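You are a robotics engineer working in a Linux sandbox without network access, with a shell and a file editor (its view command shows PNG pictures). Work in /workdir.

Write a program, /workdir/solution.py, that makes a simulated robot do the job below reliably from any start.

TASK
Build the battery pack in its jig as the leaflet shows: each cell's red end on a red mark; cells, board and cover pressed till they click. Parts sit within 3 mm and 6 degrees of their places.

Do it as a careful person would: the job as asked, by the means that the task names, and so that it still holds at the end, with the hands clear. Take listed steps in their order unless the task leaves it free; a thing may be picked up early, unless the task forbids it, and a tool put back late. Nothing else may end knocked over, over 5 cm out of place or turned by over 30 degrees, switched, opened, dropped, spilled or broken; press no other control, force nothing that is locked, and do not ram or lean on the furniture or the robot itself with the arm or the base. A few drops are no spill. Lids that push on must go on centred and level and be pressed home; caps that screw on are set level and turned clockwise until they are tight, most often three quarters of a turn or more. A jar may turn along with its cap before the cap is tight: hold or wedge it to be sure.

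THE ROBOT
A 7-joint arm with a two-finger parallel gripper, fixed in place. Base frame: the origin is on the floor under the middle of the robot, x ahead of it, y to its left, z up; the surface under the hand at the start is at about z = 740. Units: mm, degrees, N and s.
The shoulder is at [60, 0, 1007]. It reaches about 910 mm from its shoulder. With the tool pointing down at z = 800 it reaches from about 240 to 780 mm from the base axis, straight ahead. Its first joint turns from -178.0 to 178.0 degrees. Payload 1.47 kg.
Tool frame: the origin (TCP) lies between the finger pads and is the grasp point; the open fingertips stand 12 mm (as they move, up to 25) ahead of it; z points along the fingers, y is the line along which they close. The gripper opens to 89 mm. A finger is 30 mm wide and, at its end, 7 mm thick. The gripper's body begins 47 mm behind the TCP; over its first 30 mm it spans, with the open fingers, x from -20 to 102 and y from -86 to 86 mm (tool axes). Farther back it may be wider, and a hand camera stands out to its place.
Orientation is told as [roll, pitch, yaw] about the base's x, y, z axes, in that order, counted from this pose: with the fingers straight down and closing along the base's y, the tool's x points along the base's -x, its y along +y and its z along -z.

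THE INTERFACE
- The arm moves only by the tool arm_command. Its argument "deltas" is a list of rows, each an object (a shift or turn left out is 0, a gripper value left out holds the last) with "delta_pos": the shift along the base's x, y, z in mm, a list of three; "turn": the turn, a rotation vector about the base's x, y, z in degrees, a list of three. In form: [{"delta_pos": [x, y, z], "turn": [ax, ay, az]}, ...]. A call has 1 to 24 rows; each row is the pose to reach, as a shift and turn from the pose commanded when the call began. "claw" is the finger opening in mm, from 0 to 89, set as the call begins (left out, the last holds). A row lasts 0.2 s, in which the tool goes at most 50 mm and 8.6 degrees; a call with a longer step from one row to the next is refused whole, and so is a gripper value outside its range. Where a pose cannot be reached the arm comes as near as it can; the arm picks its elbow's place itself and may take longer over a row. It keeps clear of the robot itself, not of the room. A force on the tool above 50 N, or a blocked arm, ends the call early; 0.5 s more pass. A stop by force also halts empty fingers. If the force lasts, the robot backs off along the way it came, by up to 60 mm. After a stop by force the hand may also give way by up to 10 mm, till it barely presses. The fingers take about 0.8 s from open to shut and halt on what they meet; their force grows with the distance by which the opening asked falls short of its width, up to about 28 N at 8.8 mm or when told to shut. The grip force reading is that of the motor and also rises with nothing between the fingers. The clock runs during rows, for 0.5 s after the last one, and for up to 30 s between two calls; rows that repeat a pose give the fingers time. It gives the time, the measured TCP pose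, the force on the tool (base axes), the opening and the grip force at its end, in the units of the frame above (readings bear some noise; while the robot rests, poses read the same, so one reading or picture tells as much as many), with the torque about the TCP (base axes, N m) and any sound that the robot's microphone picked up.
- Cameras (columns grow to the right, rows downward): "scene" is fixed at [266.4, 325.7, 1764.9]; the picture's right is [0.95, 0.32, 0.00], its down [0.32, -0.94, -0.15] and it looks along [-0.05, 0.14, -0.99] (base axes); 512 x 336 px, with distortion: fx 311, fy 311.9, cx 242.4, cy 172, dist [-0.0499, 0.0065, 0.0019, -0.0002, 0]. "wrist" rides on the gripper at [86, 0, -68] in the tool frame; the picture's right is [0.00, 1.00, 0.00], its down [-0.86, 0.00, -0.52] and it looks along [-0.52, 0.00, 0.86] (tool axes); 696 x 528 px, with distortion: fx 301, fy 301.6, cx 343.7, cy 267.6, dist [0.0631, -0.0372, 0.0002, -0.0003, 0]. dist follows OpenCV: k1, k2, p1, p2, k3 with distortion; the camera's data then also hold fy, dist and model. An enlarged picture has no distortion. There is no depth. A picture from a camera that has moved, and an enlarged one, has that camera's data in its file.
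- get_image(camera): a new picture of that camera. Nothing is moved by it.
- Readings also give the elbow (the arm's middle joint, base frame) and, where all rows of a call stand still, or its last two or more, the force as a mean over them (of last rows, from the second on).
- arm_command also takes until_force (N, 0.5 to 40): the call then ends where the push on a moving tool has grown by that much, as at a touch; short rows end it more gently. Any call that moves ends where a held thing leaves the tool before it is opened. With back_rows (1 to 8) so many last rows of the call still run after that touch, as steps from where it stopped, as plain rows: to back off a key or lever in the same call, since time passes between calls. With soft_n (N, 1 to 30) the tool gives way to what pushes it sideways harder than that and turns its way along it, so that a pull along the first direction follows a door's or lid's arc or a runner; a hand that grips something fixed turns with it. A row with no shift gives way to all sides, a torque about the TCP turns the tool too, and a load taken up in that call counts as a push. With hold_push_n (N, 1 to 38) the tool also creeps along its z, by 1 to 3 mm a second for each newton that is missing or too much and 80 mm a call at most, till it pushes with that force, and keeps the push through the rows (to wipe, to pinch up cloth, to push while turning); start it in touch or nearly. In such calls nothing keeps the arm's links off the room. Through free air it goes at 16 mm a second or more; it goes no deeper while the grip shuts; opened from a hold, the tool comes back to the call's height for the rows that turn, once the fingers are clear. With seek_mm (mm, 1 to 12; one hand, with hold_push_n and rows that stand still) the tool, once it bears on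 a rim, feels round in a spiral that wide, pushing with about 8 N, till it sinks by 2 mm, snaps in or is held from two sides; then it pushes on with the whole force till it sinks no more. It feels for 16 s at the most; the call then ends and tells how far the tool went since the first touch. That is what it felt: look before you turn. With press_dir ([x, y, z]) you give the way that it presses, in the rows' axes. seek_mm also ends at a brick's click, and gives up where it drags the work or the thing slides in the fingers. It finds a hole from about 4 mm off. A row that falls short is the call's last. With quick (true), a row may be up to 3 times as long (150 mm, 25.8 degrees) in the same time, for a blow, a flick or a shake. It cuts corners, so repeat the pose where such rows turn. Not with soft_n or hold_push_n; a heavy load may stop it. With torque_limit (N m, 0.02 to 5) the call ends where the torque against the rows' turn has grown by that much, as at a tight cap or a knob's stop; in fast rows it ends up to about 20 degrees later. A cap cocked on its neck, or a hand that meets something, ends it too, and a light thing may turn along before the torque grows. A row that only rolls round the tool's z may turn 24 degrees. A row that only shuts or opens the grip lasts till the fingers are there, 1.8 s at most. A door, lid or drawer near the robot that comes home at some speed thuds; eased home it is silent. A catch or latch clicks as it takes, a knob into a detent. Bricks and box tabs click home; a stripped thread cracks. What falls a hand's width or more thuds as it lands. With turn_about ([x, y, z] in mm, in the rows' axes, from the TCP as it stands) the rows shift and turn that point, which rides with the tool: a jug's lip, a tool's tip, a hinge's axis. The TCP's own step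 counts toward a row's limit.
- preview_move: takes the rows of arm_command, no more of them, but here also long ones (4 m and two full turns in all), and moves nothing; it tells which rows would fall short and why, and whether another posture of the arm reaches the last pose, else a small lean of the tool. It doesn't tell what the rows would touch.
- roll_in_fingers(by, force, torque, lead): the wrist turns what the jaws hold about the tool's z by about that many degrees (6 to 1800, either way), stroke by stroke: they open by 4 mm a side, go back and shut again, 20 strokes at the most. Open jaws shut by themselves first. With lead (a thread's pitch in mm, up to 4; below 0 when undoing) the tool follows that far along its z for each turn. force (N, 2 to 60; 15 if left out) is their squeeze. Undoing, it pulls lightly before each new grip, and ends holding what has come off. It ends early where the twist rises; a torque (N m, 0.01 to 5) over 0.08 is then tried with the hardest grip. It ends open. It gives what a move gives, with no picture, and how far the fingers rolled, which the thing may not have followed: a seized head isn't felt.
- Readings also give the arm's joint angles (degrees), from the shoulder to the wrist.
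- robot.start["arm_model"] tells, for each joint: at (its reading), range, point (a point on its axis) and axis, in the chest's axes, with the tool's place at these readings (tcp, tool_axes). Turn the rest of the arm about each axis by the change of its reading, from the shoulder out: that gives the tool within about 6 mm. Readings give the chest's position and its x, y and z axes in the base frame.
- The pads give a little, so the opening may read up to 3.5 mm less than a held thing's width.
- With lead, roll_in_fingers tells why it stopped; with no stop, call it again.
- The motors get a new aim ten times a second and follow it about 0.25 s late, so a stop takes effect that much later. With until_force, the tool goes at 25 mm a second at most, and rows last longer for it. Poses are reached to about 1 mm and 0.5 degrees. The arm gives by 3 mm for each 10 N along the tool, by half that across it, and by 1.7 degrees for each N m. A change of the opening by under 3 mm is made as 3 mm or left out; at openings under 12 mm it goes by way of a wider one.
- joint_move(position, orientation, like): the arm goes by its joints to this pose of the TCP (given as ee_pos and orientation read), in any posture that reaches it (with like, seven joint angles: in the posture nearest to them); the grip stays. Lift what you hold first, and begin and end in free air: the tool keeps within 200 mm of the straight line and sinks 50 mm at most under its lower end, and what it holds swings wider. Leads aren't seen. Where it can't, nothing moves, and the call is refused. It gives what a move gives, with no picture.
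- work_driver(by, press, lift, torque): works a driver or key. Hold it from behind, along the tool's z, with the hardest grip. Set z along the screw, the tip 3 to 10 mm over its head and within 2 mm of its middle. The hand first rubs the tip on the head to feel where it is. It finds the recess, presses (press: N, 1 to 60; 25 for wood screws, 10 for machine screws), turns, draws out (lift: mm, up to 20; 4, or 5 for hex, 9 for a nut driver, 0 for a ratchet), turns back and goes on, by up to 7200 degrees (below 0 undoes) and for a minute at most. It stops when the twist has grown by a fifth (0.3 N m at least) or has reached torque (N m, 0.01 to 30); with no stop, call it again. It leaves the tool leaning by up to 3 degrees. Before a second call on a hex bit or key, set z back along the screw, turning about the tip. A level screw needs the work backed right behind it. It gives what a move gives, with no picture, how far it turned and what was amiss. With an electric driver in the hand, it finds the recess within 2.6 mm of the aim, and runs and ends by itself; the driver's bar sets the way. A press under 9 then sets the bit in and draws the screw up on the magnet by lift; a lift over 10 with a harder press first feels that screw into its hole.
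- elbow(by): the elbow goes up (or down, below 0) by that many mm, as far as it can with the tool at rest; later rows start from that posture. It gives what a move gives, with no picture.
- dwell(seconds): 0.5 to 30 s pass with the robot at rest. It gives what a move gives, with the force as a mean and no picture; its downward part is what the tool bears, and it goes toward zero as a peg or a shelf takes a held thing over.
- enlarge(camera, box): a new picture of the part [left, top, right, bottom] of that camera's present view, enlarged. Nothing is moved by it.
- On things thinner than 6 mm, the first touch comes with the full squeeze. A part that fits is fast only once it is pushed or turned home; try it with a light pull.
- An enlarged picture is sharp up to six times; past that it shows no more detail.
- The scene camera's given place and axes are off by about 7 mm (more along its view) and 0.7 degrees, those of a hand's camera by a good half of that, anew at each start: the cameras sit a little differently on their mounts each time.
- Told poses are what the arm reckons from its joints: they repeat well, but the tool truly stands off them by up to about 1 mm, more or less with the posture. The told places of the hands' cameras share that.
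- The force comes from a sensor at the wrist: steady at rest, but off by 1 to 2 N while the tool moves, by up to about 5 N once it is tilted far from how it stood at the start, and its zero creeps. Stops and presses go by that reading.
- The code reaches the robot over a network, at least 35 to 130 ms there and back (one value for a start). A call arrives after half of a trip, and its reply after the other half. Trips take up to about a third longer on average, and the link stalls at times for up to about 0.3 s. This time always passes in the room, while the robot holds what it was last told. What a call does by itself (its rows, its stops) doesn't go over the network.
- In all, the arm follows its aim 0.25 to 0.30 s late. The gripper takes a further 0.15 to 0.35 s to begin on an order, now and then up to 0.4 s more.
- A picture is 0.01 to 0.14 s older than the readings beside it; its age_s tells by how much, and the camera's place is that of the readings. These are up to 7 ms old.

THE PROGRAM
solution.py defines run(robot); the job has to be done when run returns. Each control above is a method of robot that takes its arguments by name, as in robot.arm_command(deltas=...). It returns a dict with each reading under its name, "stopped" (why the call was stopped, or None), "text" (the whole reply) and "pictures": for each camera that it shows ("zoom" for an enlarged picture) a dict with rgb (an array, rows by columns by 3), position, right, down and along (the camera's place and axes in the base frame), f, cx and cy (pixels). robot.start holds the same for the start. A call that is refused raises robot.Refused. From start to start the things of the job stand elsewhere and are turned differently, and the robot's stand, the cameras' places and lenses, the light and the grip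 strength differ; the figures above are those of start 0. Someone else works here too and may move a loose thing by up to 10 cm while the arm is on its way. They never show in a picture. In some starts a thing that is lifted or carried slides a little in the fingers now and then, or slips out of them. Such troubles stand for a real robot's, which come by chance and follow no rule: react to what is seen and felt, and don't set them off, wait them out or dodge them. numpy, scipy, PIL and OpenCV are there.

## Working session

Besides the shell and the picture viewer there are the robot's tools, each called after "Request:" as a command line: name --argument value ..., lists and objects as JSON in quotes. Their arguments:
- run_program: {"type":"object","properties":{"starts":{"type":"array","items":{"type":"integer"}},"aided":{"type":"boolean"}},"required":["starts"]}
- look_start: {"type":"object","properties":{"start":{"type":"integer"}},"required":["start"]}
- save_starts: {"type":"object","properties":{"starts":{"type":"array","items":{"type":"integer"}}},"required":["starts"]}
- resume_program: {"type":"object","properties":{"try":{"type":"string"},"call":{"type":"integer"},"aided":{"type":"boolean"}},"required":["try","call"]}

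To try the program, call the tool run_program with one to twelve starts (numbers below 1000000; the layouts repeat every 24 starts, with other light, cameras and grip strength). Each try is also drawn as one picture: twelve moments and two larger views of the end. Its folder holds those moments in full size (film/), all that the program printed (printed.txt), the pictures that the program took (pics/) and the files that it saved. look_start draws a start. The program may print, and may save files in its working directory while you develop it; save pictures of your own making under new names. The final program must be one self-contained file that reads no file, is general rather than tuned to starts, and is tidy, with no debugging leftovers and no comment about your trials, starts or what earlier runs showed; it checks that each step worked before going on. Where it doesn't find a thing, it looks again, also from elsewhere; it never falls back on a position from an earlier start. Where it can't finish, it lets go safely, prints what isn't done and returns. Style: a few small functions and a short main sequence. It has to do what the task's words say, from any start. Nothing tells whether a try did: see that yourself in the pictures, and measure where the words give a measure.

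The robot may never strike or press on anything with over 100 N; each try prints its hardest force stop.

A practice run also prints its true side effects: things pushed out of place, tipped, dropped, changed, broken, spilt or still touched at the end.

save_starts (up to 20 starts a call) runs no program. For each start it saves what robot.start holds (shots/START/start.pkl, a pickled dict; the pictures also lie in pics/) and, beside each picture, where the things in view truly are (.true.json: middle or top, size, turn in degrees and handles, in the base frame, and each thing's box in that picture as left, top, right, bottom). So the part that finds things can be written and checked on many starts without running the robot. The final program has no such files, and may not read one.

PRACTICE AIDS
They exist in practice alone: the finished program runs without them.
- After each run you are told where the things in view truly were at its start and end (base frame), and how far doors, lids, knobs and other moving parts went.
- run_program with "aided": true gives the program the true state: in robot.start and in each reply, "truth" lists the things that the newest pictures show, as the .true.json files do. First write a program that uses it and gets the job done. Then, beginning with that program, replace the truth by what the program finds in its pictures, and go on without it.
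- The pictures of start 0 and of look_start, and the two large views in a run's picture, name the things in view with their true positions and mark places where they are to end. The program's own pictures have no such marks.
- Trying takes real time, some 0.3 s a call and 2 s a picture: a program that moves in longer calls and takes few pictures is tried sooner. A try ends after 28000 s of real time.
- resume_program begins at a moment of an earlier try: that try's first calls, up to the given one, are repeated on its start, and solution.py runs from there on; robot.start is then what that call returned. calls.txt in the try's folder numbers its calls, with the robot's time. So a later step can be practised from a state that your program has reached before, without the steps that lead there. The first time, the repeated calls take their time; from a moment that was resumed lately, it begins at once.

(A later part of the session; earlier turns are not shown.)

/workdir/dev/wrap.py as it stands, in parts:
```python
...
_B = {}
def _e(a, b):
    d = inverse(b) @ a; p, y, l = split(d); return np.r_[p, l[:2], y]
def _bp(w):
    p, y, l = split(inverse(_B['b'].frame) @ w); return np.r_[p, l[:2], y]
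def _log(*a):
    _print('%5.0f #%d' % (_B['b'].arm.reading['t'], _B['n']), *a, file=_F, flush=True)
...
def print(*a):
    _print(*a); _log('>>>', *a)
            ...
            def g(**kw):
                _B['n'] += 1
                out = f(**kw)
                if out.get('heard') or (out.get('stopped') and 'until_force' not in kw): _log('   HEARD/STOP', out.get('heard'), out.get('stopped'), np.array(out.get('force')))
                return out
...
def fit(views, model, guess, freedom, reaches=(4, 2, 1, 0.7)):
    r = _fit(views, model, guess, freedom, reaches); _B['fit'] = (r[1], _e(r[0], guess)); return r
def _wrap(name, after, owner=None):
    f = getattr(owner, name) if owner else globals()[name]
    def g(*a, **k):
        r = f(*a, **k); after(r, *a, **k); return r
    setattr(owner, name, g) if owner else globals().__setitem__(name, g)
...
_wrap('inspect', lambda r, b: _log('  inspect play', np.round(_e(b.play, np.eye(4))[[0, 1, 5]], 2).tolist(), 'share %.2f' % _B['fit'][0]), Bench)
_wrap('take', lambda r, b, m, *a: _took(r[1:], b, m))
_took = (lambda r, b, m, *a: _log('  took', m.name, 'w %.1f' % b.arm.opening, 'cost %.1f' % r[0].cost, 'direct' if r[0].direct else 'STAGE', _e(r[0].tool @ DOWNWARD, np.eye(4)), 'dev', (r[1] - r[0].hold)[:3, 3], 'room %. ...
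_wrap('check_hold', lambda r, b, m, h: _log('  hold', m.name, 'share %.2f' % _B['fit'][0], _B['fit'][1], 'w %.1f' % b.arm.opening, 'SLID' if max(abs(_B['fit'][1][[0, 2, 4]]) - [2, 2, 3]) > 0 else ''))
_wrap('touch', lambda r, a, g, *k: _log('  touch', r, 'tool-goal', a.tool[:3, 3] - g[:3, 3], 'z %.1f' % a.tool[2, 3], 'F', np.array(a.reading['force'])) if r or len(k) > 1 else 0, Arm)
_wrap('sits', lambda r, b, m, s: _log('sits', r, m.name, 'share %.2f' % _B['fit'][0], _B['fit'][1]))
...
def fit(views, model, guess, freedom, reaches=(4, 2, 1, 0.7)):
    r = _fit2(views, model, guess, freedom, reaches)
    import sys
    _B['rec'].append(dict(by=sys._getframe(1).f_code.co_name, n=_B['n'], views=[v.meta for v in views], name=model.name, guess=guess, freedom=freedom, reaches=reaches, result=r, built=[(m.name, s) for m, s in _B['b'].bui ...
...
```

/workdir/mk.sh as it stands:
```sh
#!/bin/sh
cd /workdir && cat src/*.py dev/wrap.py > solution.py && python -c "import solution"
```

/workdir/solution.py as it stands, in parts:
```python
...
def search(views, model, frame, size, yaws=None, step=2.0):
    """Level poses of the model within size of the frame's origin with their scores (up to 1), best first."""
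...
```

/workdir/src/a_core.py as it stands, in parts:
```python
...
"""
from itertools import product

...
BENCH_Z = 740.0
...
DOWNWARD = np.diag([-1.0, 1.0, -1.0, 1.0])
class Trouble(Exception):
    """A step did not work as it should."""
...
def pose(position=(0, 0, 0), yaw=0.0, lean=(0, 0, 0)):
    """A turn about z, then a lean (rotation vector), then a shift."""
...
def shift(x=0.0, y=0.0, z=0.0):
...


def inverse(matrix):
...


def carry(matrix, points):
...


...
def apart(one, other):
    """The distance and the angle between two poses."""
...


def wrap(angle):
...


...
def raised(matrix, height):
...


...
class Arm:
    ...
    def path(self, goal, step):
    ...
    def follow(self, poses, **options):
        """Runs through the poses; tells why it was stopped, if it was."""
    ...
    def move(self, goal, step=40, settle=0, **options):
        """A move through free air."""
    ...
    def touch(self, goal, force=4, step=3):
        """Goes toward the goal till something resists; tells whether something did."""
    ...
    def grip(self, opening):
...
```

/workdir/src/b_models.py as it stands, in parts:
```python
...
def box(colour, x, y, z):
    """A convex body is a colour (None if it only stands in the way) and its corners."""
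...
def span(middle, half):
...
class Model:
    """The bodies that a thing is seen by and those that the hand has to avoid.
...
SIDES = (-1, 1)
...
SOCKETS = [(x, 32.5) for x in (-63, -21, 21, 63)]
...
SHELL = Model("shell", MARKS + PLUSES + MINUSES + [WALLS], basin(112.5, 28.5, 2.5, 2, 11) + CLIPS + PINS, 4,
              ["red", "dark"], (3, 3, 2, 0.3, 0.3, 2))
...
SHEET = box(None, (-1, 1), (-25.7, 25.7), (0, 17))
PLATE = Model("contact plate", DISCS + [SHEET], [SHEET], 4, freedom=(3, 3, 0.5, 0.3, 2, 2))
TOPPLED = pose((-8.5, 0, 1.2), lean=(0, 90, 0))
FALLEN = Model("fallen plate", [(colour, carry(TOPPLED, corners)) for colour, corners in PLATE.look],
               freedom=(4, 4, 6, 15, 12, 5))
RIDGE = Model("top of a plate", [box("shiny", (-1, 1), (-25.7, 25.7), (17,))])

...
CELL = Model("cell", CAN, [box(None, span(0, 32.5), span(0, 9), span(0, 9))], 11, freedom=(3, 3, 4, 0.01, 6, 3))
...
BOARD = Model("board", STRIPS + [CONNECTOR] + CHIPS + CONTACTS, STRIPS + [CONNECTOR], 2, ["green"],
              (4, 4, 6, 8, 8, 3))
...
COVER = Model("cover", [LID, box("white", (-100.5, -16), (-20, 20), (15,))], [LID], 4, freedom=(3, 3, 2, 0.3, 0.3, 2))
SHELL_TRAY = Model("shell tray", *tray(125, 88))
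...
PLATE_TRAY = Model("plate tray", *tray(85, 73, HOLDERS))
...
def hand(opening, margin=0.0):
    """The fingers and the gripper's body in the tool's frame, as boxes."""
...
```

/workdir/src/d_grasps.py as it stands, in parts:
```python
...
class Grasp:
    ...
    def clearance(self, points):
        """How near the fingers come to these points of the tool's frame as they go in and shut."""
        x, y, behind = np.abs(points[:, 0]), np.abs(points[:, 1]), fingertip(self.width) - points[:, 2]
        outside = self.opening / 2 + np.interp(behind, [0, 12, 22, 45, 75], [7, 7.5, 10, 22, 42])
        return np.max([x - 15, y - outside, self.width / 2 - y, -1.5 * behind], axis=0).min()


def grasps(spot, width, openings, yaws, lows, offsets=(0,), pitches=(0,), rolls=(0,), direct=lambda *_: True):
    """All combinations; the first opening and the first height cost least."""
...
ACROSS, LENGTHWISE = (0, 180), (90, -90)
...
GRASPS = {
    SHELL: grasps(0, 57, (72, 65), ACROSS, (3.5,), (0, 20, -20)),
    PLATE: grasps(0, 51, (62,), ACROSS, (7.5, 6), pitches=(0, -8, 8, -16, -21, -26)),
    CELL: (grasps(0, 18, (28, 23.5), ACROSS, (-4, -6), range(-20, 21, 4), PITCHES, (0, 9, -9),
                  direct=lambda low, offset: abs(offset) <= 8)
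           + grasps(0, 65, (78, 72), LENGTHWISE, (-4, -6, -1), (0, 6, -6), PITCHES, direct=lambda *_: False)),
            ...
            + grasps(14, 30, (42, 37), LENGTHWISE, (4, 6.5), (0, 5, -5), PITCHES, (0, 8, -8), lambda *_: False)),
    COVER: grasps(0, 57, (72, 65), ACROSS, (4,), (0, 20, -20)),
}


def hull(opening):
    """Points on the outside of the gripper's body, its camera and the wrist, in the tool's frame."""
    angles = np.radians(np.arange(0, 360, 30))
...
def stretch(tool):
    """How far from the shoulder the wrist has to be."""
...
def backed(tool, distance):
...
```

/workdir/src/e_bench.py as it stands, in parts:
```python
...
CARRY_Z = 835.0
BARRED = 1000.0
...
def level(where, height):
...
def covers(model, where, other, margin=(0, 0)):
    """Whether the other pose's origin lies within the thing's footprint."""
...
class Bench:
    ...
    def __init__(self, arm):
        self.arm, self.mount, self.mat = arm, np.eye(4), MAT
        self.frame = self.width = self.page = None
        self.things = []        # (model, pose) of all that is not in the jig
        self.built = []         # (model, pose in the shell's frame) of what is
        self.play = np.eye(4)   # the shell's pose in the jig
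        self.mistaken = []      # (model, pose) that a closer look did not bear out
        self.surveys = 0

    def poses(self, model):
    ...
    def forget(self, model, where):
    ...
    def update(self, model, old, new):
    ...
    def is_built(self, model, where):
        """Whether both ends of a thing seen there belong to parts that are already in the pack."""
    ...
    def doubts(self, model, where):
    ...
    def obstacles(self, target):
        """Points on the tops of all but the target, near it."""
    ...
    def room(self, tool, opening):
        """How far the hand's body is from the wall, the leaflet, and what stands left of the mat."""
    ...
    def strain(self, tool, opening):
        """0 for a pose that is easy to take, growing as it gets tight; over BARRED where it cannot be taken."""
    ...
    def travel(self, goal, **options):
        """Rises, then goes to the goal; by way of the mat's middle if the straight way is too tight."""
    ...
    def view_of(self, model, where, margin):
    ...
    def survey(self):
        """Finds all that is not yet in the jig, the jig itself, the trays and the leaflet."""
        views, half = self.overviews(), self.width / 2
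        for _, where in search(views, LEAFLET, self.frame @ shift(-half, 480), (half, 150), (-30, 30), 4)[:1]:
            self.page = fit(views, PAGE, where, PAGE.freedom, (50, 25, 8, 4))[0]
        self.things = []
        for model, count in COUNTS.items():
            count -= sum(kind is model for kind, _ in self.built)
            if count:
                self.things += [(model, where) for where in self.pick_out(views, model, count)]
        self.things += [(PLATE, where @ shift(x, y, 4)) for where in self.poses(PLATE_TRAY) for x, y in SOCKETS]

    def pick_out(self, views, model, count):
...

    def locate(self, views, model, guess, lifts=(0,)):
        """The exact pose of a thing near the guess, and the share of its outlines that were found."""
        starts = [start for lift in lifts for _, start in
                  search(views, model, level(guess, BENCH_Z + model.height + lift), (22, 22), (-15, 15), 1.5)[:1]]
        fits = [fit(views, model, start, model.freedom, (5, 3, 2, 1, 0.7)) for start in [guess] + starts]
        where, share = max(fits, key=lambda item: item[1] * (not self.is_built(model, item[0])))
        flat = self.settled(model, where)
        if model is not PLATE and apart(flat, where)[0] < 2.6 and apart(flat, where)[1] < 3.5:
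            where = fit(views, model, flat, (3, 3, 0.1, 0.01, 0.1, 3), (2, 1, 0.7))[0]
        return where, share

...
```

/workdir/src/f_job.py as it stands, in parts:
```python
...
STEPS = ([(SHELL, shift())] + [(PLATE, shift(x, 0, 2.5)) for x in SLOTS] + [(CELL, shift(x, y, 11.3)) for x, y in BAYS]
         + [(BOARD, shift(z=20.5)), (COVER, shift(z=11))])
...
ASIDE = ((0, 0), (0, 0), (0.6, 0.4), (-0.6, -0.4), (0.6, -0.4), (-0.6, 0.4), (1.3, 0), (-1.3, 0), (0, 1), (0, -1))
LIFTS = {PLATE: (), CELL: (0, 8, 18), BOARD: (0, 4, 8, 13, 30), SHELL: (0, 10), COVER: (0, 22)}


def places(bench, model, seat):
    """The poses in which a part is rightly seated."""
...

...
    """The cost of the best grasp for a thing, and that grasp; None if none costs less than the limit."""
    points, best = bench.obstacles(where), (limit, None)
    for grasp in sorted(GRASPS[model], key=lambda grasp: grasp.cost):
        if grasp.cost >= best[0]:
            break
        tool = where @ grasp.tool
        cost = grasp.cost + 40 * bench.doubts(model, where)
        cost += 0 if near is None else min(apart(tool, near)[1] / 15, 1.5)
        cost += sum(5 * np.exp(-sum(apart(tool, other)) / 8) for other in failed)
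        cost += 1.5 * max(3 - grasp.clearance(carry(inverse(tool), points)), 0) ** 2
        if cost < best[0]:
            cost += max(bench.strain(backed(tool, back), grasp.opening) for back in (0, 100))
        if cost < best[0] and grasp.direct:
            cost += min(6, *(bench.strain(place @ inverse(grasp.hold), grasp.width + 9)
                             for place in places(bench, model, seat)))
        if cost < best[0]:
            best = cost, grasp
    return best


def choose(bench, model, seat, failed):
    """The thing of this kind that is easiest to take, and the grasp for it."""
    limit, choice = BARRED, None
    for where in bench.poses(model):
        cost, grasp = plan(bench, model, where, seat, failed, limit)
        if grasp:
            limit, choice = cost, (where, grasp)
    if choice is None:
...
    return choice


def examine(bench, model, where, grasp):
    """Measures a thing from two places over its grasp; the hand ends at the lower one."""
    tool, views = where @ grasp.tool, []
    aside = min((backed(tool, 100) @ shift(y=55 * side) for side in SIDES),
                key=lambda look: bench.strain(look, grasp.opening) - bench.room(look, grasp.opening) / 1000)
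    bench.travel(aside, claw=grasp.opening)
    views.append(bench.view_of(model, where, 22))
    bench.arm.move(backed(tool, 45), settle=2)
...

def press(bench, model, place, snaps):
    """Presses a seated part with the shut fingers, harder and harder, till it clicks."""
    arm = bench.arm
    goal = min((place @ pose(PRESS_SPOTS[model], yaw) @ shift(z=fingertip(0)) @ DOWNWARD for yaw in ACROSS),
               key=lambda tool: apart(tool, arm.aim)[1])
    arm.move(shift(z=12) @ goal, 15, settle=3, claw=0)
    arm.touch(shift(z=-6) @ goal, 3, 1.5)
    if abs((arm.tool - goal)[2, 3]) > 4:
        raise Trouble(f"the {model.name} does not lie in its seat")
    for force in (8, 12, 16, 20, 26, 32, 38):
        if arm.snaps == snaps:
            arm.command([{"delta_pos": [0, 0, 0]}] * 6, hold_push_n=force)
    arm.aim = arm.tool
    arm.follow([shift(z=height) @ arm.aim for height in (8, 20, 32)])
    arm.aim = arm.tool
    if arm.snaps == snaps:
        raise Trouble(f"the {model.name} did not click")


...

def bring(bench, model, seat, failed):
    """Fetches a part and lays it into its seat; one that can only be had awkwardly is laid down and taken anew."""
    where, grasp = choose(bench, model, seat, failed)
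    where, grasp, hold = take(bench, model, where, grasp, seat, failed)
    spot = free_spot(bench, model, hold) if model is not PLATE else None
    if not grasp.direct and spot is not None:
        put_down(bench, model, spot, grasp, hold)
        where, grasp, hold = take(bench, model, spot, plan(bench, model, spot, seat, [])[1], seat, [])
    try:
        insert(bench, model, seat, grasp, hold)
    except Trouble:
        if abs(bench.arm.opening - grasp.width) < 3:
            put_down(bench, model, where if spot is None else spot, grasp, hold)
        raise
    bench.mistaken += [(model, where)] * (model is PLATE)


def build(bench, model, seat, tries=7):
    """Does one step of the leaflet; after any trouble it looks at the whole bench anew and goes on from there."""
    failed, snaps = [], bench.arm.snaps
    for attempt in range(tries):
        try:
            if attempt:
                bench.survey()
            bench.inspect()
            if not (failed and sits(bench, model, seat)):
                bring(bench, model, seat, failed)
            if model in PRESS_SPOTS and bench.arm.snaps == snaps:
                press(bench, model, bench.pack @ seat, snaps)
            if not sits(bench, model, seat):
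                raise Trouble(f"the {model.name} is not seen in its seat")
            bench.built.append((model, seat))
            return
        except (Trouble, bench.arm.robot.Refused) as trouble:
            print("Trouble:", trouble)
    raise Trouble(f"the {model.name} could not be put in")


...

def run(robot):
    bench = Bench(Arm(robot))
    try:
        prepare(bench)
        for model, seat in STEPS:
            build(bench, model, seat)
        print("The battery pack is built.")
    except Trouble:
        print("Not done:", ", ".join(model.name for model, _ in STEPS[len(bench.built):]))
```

```bash
cd /workdir; python - <<'E'
def sub(p,a,b):
    s=open(p).read(); assert a in s,(p,a); open(p,'w').write(s.replace(a,b))
sub('src/b_models.py','''FALLEN = Model("fallen plate", [(colour, carry(TOPPLED, corners)) for colour, corners in PLATE.look],
               freedom=(4, 4, 6, 15, 12, 5))
''','''FALLEN = Model("fallen plate", [(colour or "grey", carry(TOPPLED, corners)) for colour, corners in PLATE.look],
               cues=["brass"], freedom=(4, 4, 6, 15, 15, 5))
''')
sub('src/b_models.py','freedom=(3, 3, 0.5, 0.3, 2, 2))\nTOPPLED','freedom=(3, 3, 0.5, 0.3, 3, 2))\nTOPPLED')
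sub('src/d_grasps.py','''    COVER: grasps(0, 57, (72, 65), ACROSS, (4,), (0, 20, -20)),
}
''','''    COVER: grasps(0, 57, (72, 65), ACROSS, (4,), (0, 20, -20)),
    FALLEN: (grasps(0, 51, (62, 57), ACROSS, (-1.5,), (0, 3, -3, 6, -6), (0, 20, 45), direct=lambda *_: False)
             + grasps(0, 17, (27, 23), LENGTHWISE, (-1.5,), range(-20, 21, 5), (0, 20, 45), direct=lambda *_: False)),
}
LAID_LOW = grasps(0, 51, (60,), (0,), (-0.7,), (16,), (68,))[0]
''')
sub('src/e_bench.py','''        self.mistaken = []      # (model, pose) that a closer look did not bear out
''','''        self.mistaken = []      # (model, pose) that a closer look did not bear out
        self.load = None        # what is in the hand
''')
sub('src/e_bench.py','''        self.things += [(PLATE, where @ shift(x, y, 4)) for where in self.poses(PLATE_TRAY) for x, y in SOCKETS]
''','''        sockets = SOCKETS[sum(kind is PLATE for kind, _ in self.built):]
        self.things += [(PLATE, where @ shift(x, y, 4)) for where in self.poses(PLATE_TRAY) for x, y in sockets]
''')
sub('src/e_bench.py','''    def locate(self,''','''    def find_plate(self):
        """Looks over the mat piece by piece, from the jig outward, for a plate that has left its socket."""
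        known = self.poses(PLATE)[1:] + [self.pack @ seat for kind, seat in self.built if kind is PLATE]
        tiles = [self.frame @ shift(x, y, 10) for x in np.arange(-80, -self.width, -130) for y in (70, 200, 330, 440)]
        best, best_share = None, 0.38
        for tile in sorted(tiles, key=lambda at: apart(at, self.jig @ shift(80))[0]):
            look = tile @ pose((0, 0, 130), 180 * (self.sweeps % 2)) @ DOWNWARD
            if best_share < 0.58 and self.strain(look, 89) < 20:
                self.travel(look, claw=89)
                views = [self.view(carry(tile, box(None, span(0, 90), span(0, 90), (0,))[1]))]
                guesses = search(views, FALLEN, tile, (72, 72), (-90, 90), 1.5)[:5]
                for (_, guess), lean in product(guesses, (0, 45, -45, 85, -85)):
                    where, share = fit(views, FALLEN, guess @ pose(lean=(0, lean, 0)), FALLEN.freedom, (5, 3, 2, 1))
                    share -= 0.15 * self.doubts(FALLEN, where)
                    if share > best_share and not any(covers(PLATE, at, where, (4, -18)) for at in known):
                        best, best_share = where, share
        self.sweeps += 1
        return best

    def locate(self,''')
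sub('src/e_bench.py','self.surveys = 0\n','self.surveys = self.sweeps = 0\n')
s=open('src/f_job.py').read()
a=s.index('def plan('); b=s.index('def press(')
s=s[:a]+'''def plan(bench, model, where, seat, failed, limit=BARRED, near=None):
    """The cost of the best grasp for a thing, and that grasp; None if none costs less than the limit."""
    points, best = bench.obstacles(where), (limit, None)
    if model is FALLEN:
        points = points[carry(inverse(where), points)[:, 2] > 2.5]
    for grasp in sorted(GRASPS[model], key=lambda grasp: grasp.cost):
        if grasp.cost >= best[0]:
            break
        tool = where @ grasp.tool
        cost = grasp.cost + 40 * bench.doubts(model, where)
        cost += 0 if near is None else min(apart(tool, near)[1] / 15, 1.5)
        cost += sum(5 * np.exp(-sum(apart(tool, other)) / 8) for other in failed)
        cost += 1.5 * max(3 - grasp.clearance(carry(inverse(tool), points)), 0) ** 2
        if cost < best[0]:
            cost += max(bench.strain(backed(tool, back), grasp.opening) for back in (0, 100))
        if cost < best[0] and grasp.direct:
            cost += min(6, *(bench.strain(place @ inverse(grasp.hold), grasp.width + 9)
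                             for place in places(bench, model, seat)))
        if cost < best[0]:
            best = cost, grasp
    return best


def choose(bench, model, candidates, seat, failed):
    """The pose of the thing that is easiest to take, and the grasp for it."""
    limit, choice = BARRED, None
    for where in candidates:
        cost, grasp = plan(bench, model, where, seat, failed, limit)
        if grasp:
            limit, choice = cost, (where, grasp)
    if choice is None:
        raise Trouble(f"no {model.name} is in sight and in reach")
    return choice


def examine(bench, model, where, grasp):
    """Measures a thing from two places over its grasp; the hand ends at the lower one."""
    tool, views = where @ grasp.tool, []
    aside = min((backed(tool, 100) @ shift(y=55 * side) for side in SIDES),
                key=lambda look: bench.strain(look, grasp.opening) - bench.room(look, grasp.opening) / 1000)
    bench.travel(aside, claw=grasp.opening)
    views.append(bench.view_of(model, where, 22))
    bench.arm.move(backed(tool, 45), settle=2)
    views.append(bench.view_of(model, where, 22))
    found, share = bench.locate(views, model, where, LIFTS[model])
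    if share < (0.38 if model is FALLEN else 0.45) or bench.is_built(model, found):
        bench.mistaken.append((model, where))
        raise Trouble(f"the {model.name} is not where it was seen")
    return bench.update(model, where, found)


def shut(bench, model, where, grasp):
    """Shuts the fingers on a thing, which becomes the hand's load."""
    arm = bench.arm
    arm.grip(grasp.width - 11)
    if not -2.5 < arm.opening - grasp.width < 1.5:
        arm.grip(grasp.opening)
        raise Trouble(f"the fingers did not shut on the {model.name}")
    bench.forget(model, where)
    x, _, z = carry(inverse(arm.tool), (where @ grasp.tool)[:3, 3])
    bench.load = Load(model, where, grasp, shift(x, 0, z) @ grasp.hold)


def take(bench, model, candidates, seat, failed):
    """Chooses one of the things at these poses, measures it and grips it."""
    arm = bench.arm
    where, grasp = choose(bench, model, candidates, seat, failed)
    looked = where @ grasp.tool
    try:
        where = examine(bench, model, where, grasp)
        grasp = plan(bench, model, where, seat, failed, near=looked)[1] or grasp
    finally:
        failed.append(where @ grasp.tool)
    tool = where @ grasp.tool
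    if max(apart(tool, looked)) > 15:
        bench.travel(backed(tool, 100), claw=grasp.opening)
    arm.move(backed(tool, 24), 15, settle=1, claw=grasp.opening)
    if arm.touch(tool, 5) and apart(arm.tool, tool)[0] > 2:
        raise Trouble(f"the fingers met something at the {model.name}")
    shut(bench, model, where, grasp)


def check_hold(bench):
    """Corrects the load's pose in the hand where a picture shows that it has slid."""
    load, tool = bench.load, bench.arm.tool
    expected = tool @ load.hold
    view = bench.view_of(load.model, expected, 10)
    seen, share = fit([view], load.model, expected, (4, 1, 2, 0.5, 6, 0.5), (6, 4, 2, 1, 0.7))
    distance, angle = apart(seen, expected)
    if share > 0.4 and (distance > {CELL: 0, BOARD: 2.5}.get(load.model, 1.6) or angle > 3):
        load.hold = inverse(tool) @ seen


def lower(bench, goal, depth):
    """Lowers the hand from over the goal till it touches something or is so far below the goal."""
    bench.arm.move(shift(z=22) @ goal, 15)
    bench.arm.touch(shift(z=-depth) @ goal, 3, 1.5)


def let_go(bench):
    bench.arm.grip(bench.load.grasp.width + 9)
    bench.load = None
    bench.arm.move(shift(z=28) @ bench.arm.aim, 14)


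def put_down(bench, where):
    model, goal = bench.load.model, where @ inverse(bench.load.hold)
    bench.travel(raised(goal, CARRY_Z))
    lower(bench, goal, 2)
    let_go(bench)
    bench.things.append((model, where))
    return where


def free_spot(bench):
    """The pose on the shell's tray that leaves the load farthest from all else and is easy to reach."""
    model = bench.load.model

    def crowding(where):
        points = carry(inverse(where), bench.obstacles(where))
        gaps = np.abs(points[points[:, 2] > 5, :2]) - model.size[:2]
        return bench.strain(where @ inverse(bench.load.hold), 72) - gaps.max(axis=1).min(initial=25)

    spots = [level(at, BENCH_Z + 4) @ pose((x, y, 0), yaw) for at in bench.poses(SHELL_TRAY)
             for x in ((0,) if model in (SHELL, COVER) else (0, 45, -45)) for y in (44, -44) for yaw in ACROSS]
    if model is PLATE or not spots:
        return bench.load.origin
    return min(spots, key=crowding) @ shift(z=-model.corners[:, 2].min())


def empty_hand(bench):
    """Lays down what is still in the hand."""
    if bench.load and abs(bench.arm.opening - bench.load.grasp.width) < 3:
        put_down(bench, free_spot(bench))
    bench.load = None


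def stand_up(bench, fallen, failed):
    """Carries a fallen plate to the shell's tray, takes it there with the hand laid low, and stands it on its edge."""
    lanes = [level(at, BENCH_Z + 4) @ shift(y=44 * side) for at in bench.poses(SHELL_TRAY) for side in SIDES]
    if not lanes:
        raise Trouble("there is no place to stand a plate up")
    lane = min(lanes, key=lambda at: np.sum(bench.obstacles(at)[:, 2] > BENCH_Z + 9))
    take(bench, FALLEN, [fallen], None, failed)
    flat = put_down(bench, min((lane @ pose((-75, 0, 0), yaw) for yaw in ACROSS),
                               key=lambda at: bench.strain(at @ inverse(bench.load.hold), 60)))
    bench.forget(FALLEN, flat)
    flat = lane @ shift(-75)
    bench.travel(raised(flat @ LAID_LOW.tool, CARRY_Z), claw=LAID_LOW.opening)
    lower(bench, flat @ LAID_LOW.tool, 0)
    shut(bench, FALLEN, flat, LAID_LOW)
    bench.load = Load(PLATE, lane @ shift(60), LAID_LOW, bench.load.hold @ TOPPLED)
    return put_down(bench, bench.load.origin)


def next_plate(bench, failed):
    """Where the next plate stands: in its socket or, if it has left that, where it was found or stood up."""
    in_socket = bench.poses(PLATE)[:1]
    found = bench.find_plate() if any(bench.doubts(PLATE, where) for where in in_socket) else None
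    if found is None:
        return in_socket
    if abs(found[2, 0]) < 0.9:
        return [stand_up(bench, found, failed)]
    return [found @ pose(yaw=180 * (found[2, 0] < 0)) @ TOPPLED]


def insert(bench, seat):
    """Lowers the load into its seat and lets go; tries a little aside where it bears on a rim."""
    load = bench.load
    place = min(places(bench, load.model, seat),
                key=lambda at: bench.strain(at @ inverse(load.hold), load.grasp.width + 9))
    rest = max(11 - seat[2, 3] - load.grasp.low, 0) if bench.built else 0
    for x, y in ASIDE:
        bench.travel(raised(place @ inverse(load.hold), CARRY_Z))
        check_hold(bench)
        lower(bench, place @ shift(x, y) @ inverse(load.hold), -rest - 0.5 if rest > 0.5 else 1.5)
        if (bench.arm.tool @ load.hold - place)[2, 3] < rest + (2.6 if load.model is BOARD else 3):
            return let_go(bench)
    raise Trouble(f"the {load.model.name} does not go into its seat")


'''+s[b:]
a=s.index('def bring('); b=s.index('def build(')
s=s[:a]+'''def bring(bench, model, seat, failed):
    """Fetches a part and lays it into its seat; one that can only be had awkwardly is laid down and taken anew."""
    take(bench, model, next_plate(bench, failed) if model is PLATE else bench.poses(model), seat, failed)
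    if not bench.load.grasp.direct:
        take(bench, model, [put_down(bench, free_spot(bench))], seat, [])
    insert(bench, seat)


'''+s[b:]
s=s.replace('''            if attempt:
                bench.survey()
''','''            if attempt:
                empty_hand(bench)
                bench.survey()
''').replace('tries=7','tries=9')
s=s.replace('''LIFTS = {PLATE: (), CELL: (0, 8, 18), BOARD: (0, 4, 8, 13, 30), SHELL: (0, 10), COVER: (0, 22)}
''','''LIFTS = {SHELL: (0, 10), PLATE: (), FALLEN: (0, 7, 14, 20, 26), CELL: (0, 8, 18), BOARD: (0, 4, 8, 13, 30),
         COVER: (0, 22)}


@dataclass
class Load:
    """A thing in the hand: where it came from, how it was gripped, and its pose in the tool's frame."""
    model: Model
    origin: np.ndarray
    grasp: Grasp
    hold: np.ndarray
''')
s=s.replace('''def run(robot):''','''def withdraw(bench):
    """Lays down what is still held and lifts the hand clear."""
    try:
        empty_hand(bench)
        bench.arm.move(raised(bench.arm.aim, max(bench.arm.aim[2, 3], CARRY_Z)), 15)
    except (Trouble, bench.arm.robot.Refused) as trouble:
        print("Trouble:", trouble)


def run(robot):''').replace('''        print("Not done:"''','''        withdraw(bench)
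        print("Not done:"''')
open('src/f_job.py','w').write(s)
sub('src/a_core.py','from itertools','from dataclasses import dataclass\nfrom itertools')
sub('src/d_grasps.py',"-1.5 * behind], axis=0).min()","-1.5 * behind], axis=0).min(initial=99)")
s=open('dev/wrap.py').read()
a=s.index("_wrap('take'"); b=s.index("_wrap('touch'")
s=s[:a]+'''_wrap('shut', lambda r, b, m, w, g: _log('  took', m.name, 'w %.1f' % b.arm.opening, 'cost %.1f' % g.cost, 'direct' if g.direct else 'STAGE', _e(g.tool @ DOWNWARD, np.eye(4)), 'dev', (b.load.hold - g.hold)[:3, 3], 'room %.0f stretch %.0f' % (b.room(b.arm.tool, g.opening), stretch(b.arm.tool)), 'F', np.array(b.arm.reading['force'])))
_wrap('check_hold', lambda r, b: _log('  hold', b.load.model.name, 'share %.2f' % _B['fit'][0], _B['fit'][1], 'w %.1f' % b.arm.opening, 'SLID' if max(abs(_B['fit'][1][[0, 2, 4]]) - [2, 2, 3]) > 0 else ''))
_wrap('find_plate', lambda r, b: _log('  find_plate', None if r is None else _bp(r)), Bench)
'''+s[b:]
open('dev/wrap.py','w').write(s)
E
cat > dev/drop2.py <<'E'

# ============ recovery practice: let go of plates on the way, stop after the plates
_insert = insert
_rng = None
def insert(bench, seat):
    global _rng
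    arm, load = bench.arm, bench.load
    if _rng is None: _rng = np.random.default_rng(int(abs(arm.robot.r.start['ee_pos'][0] * 100) + abs(arm.robot.r.start['force'][0]*100)) + SEED)
    key = len(bench.built)
    if load.model.name == WHAT and key in WHEN and key not in _B.setdefault('dropped', []):
        _B['dropped'].append(key)
        place = min(places(bench, load.model, seat), key=lambda at: bench.strain(at @ inverse(load.hold), 60))
        arm.move(raised(arm.aim, CARRY_Z), 15)
        P = arm.path(raised(place @ inverse(load.hold), CARRY_Z), 20); frac = min(_rng.uniform(0.05, 1.4), 1); n = int(len(P) * frac)
        w = load.grasp.width + 11
        arm.follow(P[:max(n - 3, 1)]); arm.follow(P[max(n - 3, 1):n + 1] or [arm.aim], claw=w)
        arm.robot.dwell(seconds=1.5); bench.load = None
        raise Trouble('TEST DROP at %.2f' % frac)
    return _insert(bench, seat)
E
cat > mkd.sh <<'E'
#!/bin/sh
# usage: mkd.sh what when nsteps seed
cd /workdir && cat src/*.py dev/wrap.py dev/drop2.py > solution.py && echo "WHAT, WHEN, SEED = '$1', $2, $4; STEPS = STEPS[:$3]" >> solution.py && python -c "import solution"
E
chmod +x mkd.sh; ./mkd.sh "contact plate" "(1,2)" 3 0
```

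```text
(no output)
```

Request:
run_program --starts '[18,20,23]'

```text
start 18: the program ran to its end; ended at 646 s after 393 calls; force stops 0; side effects: none; picture: runs/025_start18/film.png
truly, at the start (base frame, mm): battery jig middle [495.0, 40.0, 749.0], turned -90.0 degrees; battery shell middle [374.0, 121.0, 756.0], turned -89.0 degrees; contact plate middle [566.0, -155.0, 753.0], turned -94.0 degrees; contact plate middle [563.0, -197.0, 753.0], turned -94.0 degrees; contact plate middle [560.0, -239.0, 753.0], turned -94.0 degrees; contact plate middle [557.0, -281.0, 753.0], turned -94.0 degrees; protection board middle [493.0, -347.0, 746.0], turned -1.0 degrees; battery cover middle [286.0, 119.0, 751.0], turned -89.0 degrees; lithium cell middle [646.0, -359.0, 749.0], turned -15.0 degrees; lithium cell middle [371.0, -308.0, 749.0], turned 73.0 degrees; lithium cell middle [275.0, -328.0, 749.0], turned 160.0 degrees; lithium cell middle [396.0, -96.0, 753.0], turned -90.0 degrees; lithium cell middle [334.0, -193.0, 753.0], turned -17.0 degrees; plate tray middle [530.0, -216.0, 746.0], turned -94.0 degrees; cell tray middle [344.0, -146.0, 747.0], turned -90.0 degrees; battery leaflet middle [767.0, 12.0, 873.0], turned -77.0 degrees
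truly, at the end (base frame, mm): battery jig middle [495.0, 40.0, 749.0], turned -90.0 degrees; battery shell middle [495.0, 40.0, 764.0], turned -90.0 degrees; contact plate middle [370.0, 132.0, 745.0], turned 179.0 degrees; contact plate middle [563.0, -197.0, 753.0], turned -94.0 degrees; contact plate middle [560.0, -239.0, 753.0], turned -94.0 degrees; contact plate middle [557.0, -281.0, 753.0], turned -94.0 degrees; protection board middle [493.0, -347.0, 746.0], turned -1.0 degrees; battery cover middle [286.0, 119.0, 751.0], turned -89.0 degrees; lithium cell middle [219.0, -196.0, 749.0], turned -81.0 degrees; lithium cell middle [646.0, -359.0, 749.0], turned -15.0 degrees; lithium cell middle [371.0, -308.0, 749.0], turned 73.0 degrees; lithium cell middle [275.0, -328.0, 749.0], turned 160.0 degrees; lithium cell middle [396.0, -96.0, 753.0], turned -90.0 degrees; lithium cell middle [334.0, -193.0, 753.0], turned -17.0 degrees; plate tray middle [530.0, -215.0, 746.0], turned -94.0 degrees; cell tray middle [344.0, -146.0, 747.0], turned -90.0 degrees
truly, parts that move: print key slides from 0 (shut) to 2 (open) mm: -0 at the start, -0 to -0 on the way, -0 at the end
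Trouble: row 1 steps farther than a row can; nothing moved
Trouble: the contact plate is not where it was seen
Trouble: a move was stopped: stopped in row 7: the held thing left the tool; the commanded pose is now the measured one
Trouble: the contact plate is not where it was seen
Trouble: the fallen plate is not where it was seen
Trouble: no contact plate is in sight and in reach
Trouble: no contact plate is in sight and in reach
Trouble: no fallen plate is in sight and in reach
Trouble: the contact plate is not where it was seen
Not done: contact plate, contact plate

start 20: the program ran to its end; ended at 705 s after 442 calls; force stops 0; side effects: none; picture: runs/025_start20/film.png
truly, at the start (base frame, mm): battery jig middle [60.0, 545.0, 749.0], turned 0.0 degrees; battery shell middle [-16.0, 404.0, 756.0], turned -2.0 degrees; contact plate middle [267.0, 668.0, 753.0], turned -11.0 degrees; contact plate middle [308.0, 660.0, 753.0], turned -11.0 degrees; contact plate middle [349.0, 652.0, 753.0], turned -11.0 degrees; contact plate middle [391.0, 643.0, 753.0], turned -11.0 degrees; protection board middle [421.0, 408.0, 746.0], turned -36.0 degrees; battery cover middle [-19.0, 316.0, 751.0], turned -2.0 degrees; lithium cell middle [213.0, 380.0, 753.0], turned 179.0 degrees; lithium cell middle [384.0, 310.0, 749.0], turned -102.0 degrees; lithium cell middle [131.0, 677.0, 749.0], turned 137.0 degrees; lithium cell middle [459.0, 619.0, 749.0], turned -101.0 degrees; lithium cell middle [196.0, 267.0, 749.0], turned -176.0 degrees; lithium cell middle [11.0, 650.0, 749.0], turned -58.0 degrees; cell tray middle [255.0, 380.0, 747.0], turned 0.0 degrees; shell tray middle [-18.0, 360.0, 743.0], turned -2.0 degrees
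truly, at the end (base frame, mm): battery jig middle [60.0, 545.0, 749.0], turned 0.0 degrees; battery shell middle [60.0, 545.0, 764.0], turned 0.0 degrees; contact plate middle [-44.0, 546.0, 763.0], turned 0.0 degrees; contact plate middle [25.0, 546.0, 763.0], turned -180.0 degrees; protection board middle [421.0, 408.0, 746.0], turned -36.0 degrees; battery cover middle [-19.0, 316.0, 751.0], turned -2.0 degrees; lithium cell middle [213.0, 380.0, 753.0], turned 179.0 degrees; lithium cell middle [384.0, 310.0, 749.0], turned -102.0 degrees; lithium cell middle [131.0, 677.0, 749.0], turned 137.0 degrees; lithium cell middle [459.0, 619.0, 749.0], turned -101.0 degrees; lithium cell middle [196.0, 267.0, 749.0], turned -176.0 degrees; lithium cell middle [10.0, 650.0, 749.0], turned -59.0 degrees; shell tray middle [-18.0, 360.0, 743.0], turned -2.0 degrees; battery leaflet middle [110.0, 841.0, 873.0], turned 2.0 degrees; cell tray middle [255.0, 380.0, 747.0], turned 0.0 degrees; label printer middle [-238.0, 705.0, 802.0], turned 0.0 degrees
truly, parts that move: print key slides from 0 (shut) to 2 (open) mm: -0 at the start, -0 to -0 on the way, -0 at the end
Trouble: TEST DROP at 0.67
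Trouble: the contact plate is not where it was seen
Trouble: the fingers did not shut on the fallen plate
Trouble: a move was stopped: stopped in row 7: the held thing left the tool; the commanded pose is now the measured one
Trouble: the fingers did not shut on the fallen plate
Trouble: the contact plate is not where it was seen
Trouble: TEST DROP at 0.28
Trouble: the contact plate is not where it was seen
The battery pack is built.

start 23: the program ran to its end; ended at 641 s after 396 calls; force stops 0; side effects: none; picture: runs/025_start23/film.png
truly, at the start (base frame, mm): battery jig middle [346.0, 477.0, 749.0], turned -44.0 degrees; battery shell middle [254.0, 417.0, 756.0], turned -45.0 degrees; contact plate middle [563.0, 362.0, 753.0], turned -45.0 degrees; contact plate middle [592.0, 333.0, 753.0], turned -45.0 degrees; contact plate middle [622.0, 303.0, 753.0], turned -45.0 degrees; contact plate middle [652.0, 273.0, 753.0], turned -45.0 degrees; protection board middle [493.0, 386.0, 746.0], turned -142.0 degrees; battery cover middle [191.0, 354.0, 751.0], turned -45.0 degrees; lithium cell middle [344.0, 185.0, 753.0], turned -45.0 degrees; lithium cell middle [278.0, 236.0, 749.0], turned -152.0 degrees; lithium cell middle [381.0, 222.0, 753.0], turned 135.0 degrees; lithium cell middle [451.0, 151.0, 753.0], turned -45.0 degrees; lithium cell middle [751.0, 320.0, 749.0], turned 4.0 degrees; lithium cell middle [621.0, 126.0, 749.0], turned 53.0 degrees; shell tray middle [223.0, 385.0, 743.0], turned -45.0 degrees; print key middle [288.0, 726.0, 831.0], slid to -0.0 (shut 0.0, open 2.0)
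truly, at the end (base frame, mm): battery jig middle [346.0, 477.0, 749.0], turned -44.0 degrees; battery shell middle [346.0, 477.0, 764.0], turned -44.0 degrees; contact plate middle [593.0, 333.0, 753.0], turned -45.0 degrees; contact plate middle [622.0, 303.0, 753.0], turned -45.0 degrees; contact plate middle [652.0, 273.0, 753.0], turned -45.0 degrees; protection board middle [493.0, 386.0, 746.0], turned -142.0 degrees; battery cover middle [191.0, 354.0, 751.0], turned -45.0 degrees; lithium cell middle [344.0, 185.0, 753.0], turned -45.0 degrees; lithium cell middle [381.0, 222.0, 753.0], turned 135.0 degrees; lithium cell middle [451.0, 151.0, 753.0], turned -45.0 degrees; lithium cell middle [751.0, 320.0, 749.0], turned 4.0 degrees; lithium cell middle [621.0, 126.0, 749.0], turned 53.0 degrees; plate tray middle [585.0, 295.0, 746.0], turned -45.0 degrees; battery leaflet middle [653.0, 604.0, 873.0], turned -53.0 degrees; cell tray middle [416.0, 186.0, 747.0], turned -45.0 degrees; shell tray middle [223.0, 386.0, 743.0], turned -45.0 degrees
truly, parts that move: print key slides from 0 (shut) to 2 (open) mm: -0 at the start, -0 to -0 on the way, -0 at the end
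Trouble: TEST DROP at 0.74
Trouble: the contact plate is not where it was seen
Trouble: a move was stopped: stopped in row 3: the held thing left the tool; the commanded pose is now the measured one
Trouble: the contact plate is not where it was seen
Trouble: the fallen plate is not where it was seen
Trouble: the contact plate is not where it was seen
Trouble: a move was stopped: stopped in row 9: the arm was blocked (forearm on something outside); the commanded pose is now the measured one
Trouble: a move was stopped: stopped in row 2: the arm was blocked; the commanded pose is now the measured one
Trouble: the contact plate is not where it was seen
Not done: contact plate, contact plate
```

```bash
cd /workdir; ls; wc -l src/*.py; cat mk.sh mkd.sh; cat dev/drop2.py; cat dev/wrap.py
```

```text
dev
mk.sh
mkd.sh
mont.py
pics
runs
shots
solution.py
src
start0
  173 src/a_core.py
  130 src/b_models.py
  204 src/c_view.py
   68 src/d_grasps.py
  232 src/e_bench.py
  303 src/f_job.py
 1110 total
#!/bin/sh
cd /workdir && cat src/*.py dev/wrap.py > solution.py && python -c "import solution"
#!/bin/sh
# usage: mkd.sh what when nsteps seed
cd /workdir && cat src/*.py dev/wrap.py dev/drop2.py > solution.py && echo "WHAT, WHEN, SEED = '$1', $2, $4; STEPS = STEPS[:$3]" >> solution.py && python -c "import solution"

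# ============ recovery practice: let go of plates on the way, stop after the plates
_insert = insert
_rng = None
def insert(bench, seat):
    global _rng
    arm, load = bench.arm, bench.load
    if _rng is None: _rng = np.random.default_rng(int(abs(arm.robot.r.start['ee_pos'][0] * 100) + abs(arm.robot.r.start['force'][0]*100)) + SEED)
    key = len(bench.built)
    if load.model.name == WHAT and key in WHEN and key not in _B.setdefault('dropped', []):
        _B['dropped'].append(key)
        place = min(places(bench, load.model, seat), key=lambda at: bench.strain(at @ inverse(load.hold), 60))
        arm.move(raised(arm.aim, CARRY_Z), 15)
        P = arm.path(raised(place @ inverse(load.hold), CARRY_Z), 20); frac = min(_rng.uniform(0.05, 1.4), 1); n = int(len(P) * frac)
        w = load.grasp.width + 11
        arm.follow(P[:max(n - 3, 1)]); arm.follow(P[max(n - 3, 1):n + 1] or [arm.aim], claw=w)
        arm.robot.dwell(seconds=1.5); bench.load = None
        raise Trouble('TEST DROP at %.2f' % frac)
    return _insert(bench, seat)


# ================= DEV WRAPPER
import time as _time, pickle as _pickle
np.set_printoptions(precision=1, suppress=True, linewidth=200)
_B = {}
def _e(a, b):
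    d = inverse(b) @ a; p, y, l = split(d); return np.r_[p, l[:2], y]
def _bp(w):
    p, y, l = split(inverse(_B['b'].frame) @ w); return np.r_[p, l[:2], y]
def _log(*a):
    _print('%5.0f #%d' % (_B['b'].arm.reading['t'], _B['n']), *a, file=_F, flush=True)
_print = print
_F = None
def print(*a):
    _print(*a); _log('>>>', *a)
_init = Bench.__init__
def _i(self, arm):
    _init(self, arm); _B['b'] = self; _B['n'] = 0; _B['rec'] = []
    class R:
        Refused = arm.robot.Refused
        def __init__(s, r): s.r = r
        def __getattr__(s, k):
            f = getattr(s.r, k)
            def g(**kw):
                _B['n'] += 1
                out = f(**kw)
                if out.get('heard') or (out.get('stopped') and 'until_force' not in kw): _log('   HEARD/STOP', out.get('heard'), out.get('stopped'), np.array(out.get('force')))
                return out
            return g
    arm.robot = R(arm.robot)
Bench.__init__ = _i
_fit = fit
def fit(views, model, guess, freedom, reaches=(4, 2, 1, 0.7)):
    r = _fit(views, model, guess, freedom, reaches); _B['fit'] = (r[1], _e(r[0], guess)); return r
def _wrap(name, after, owner=None):
    f = getattr(owner, name) if owner else globals()[name]
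    def g(*a, **k):
        r = f(*a, **k); after(r, *a, **k); return r
    setattr(owner, name, g) if owner else globals().__setitem__(name, g)
_wrap('survey', lambda r, b: _log('survey', ' | '.join('%s %s' % (m.name, np.round(_bp(w)[[0, 1, 2, 5]]).astype(int)) for m, w in b.things if m is not PLATE)), Bench)
_wrap('calibrate', lambda r, b: _log('mount', _e(b.mount, np.eye(4))), Bench)
_wrap('locate', lambda r, b, v, m, g, *a: _log('  locate', m.name, 'share %.2f' % r[1], _bp(r[0]), 'moved', _e(r[0], g)) if m.name != 'jig' or r[1] < .7 or apart(r[0], g)[0] > .6 else 0, Bench)
_wrap('inspect', lambda r, b: _log('  inspect play', np.round(_e(b.play, np.eye(4))[[0, 1, 5]], 2).tolist(), 'share %.2f' % _B['fit'][0]), Bench)
_wrap('shut', lambda r, b, m, w, g: _log('  took', m.name, 'w %.1f' % b.arm.opening, 'cost %.1f' % g.cost, 'direct' if g.direct else 'STAGE', _e(g.tool @ DOWNWARD, np.eye(4)), 'dev', (b.load.hold - g.hold)[:3, 3], 'room %.0f stretch %.0f' % (b.room(b.arm.tool, g.opening), stretch(b.arm.tool)), 'F', np.array(b.arm.reading['force'])))
_wrap('check_hold', lambda r, b: _log('  hold', b.load.model.name, 'share %.2f' % _B['fit'][0], _B['fit'][1], 'w %.1f' % b.arm.opening, 'SLID' if max(abs(_B['fit'][1][[0, 2, 4]]) - [2, 2, 3]) > 0 else ''))
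_wrap('find_plate', lambda r, b: _log('  find_plate', None if r is None else _bp(r)), Bench)
_wrap('touch', lambda r, a, g, *k: _log('  touch', r, 'tool-goal', a.tool[:3, 3] - g[:3, 3], 'z %.1f' % a.tool[2, 3], 'F', np.array(a.reading['force'])) if r or len(k) > 1 else 0, Arm)
_wrap('sits', lambda r, b, m, s: _log('sits', r, m.name, 'share %.2f' % _B['fit'][0], _B['fit'][1]))

_view = Bench.view
def _v(self, points):
    v = _view(self, points); v.k = _B['k'] = _B.get('k', -1) + 1
    v.meta = (v.k, self.mount, self.mat, self.arm.tool, self.arm.opening); return v
Bench.view = _v
_fit2 = fit
def fit(views, model, guess, freedom, reaches=(4, 2, 1, 0.7)):
    r = _fit2(views, model, guess, freedom, reaches)
    import sys
    _B['rec'].append(dict(by=sys._getframe(1).f_code.co_name, n=_B['n'], views=[v.meta for v in views], name=model.name, guess=guess, freedom=freedom, reaches=reaches, result=r, built=[(m.name, s) for m, s in _B['b'].built])); return r
_run = run
def run(robot):
    global _F
    _F = open('log.txt', 'w')
    try: _run(robot)
    finally: _pickle.dump((_B['rec'], _B['b'].frame, _B['b'].width), open('rec.pkl', 'wb'))
```

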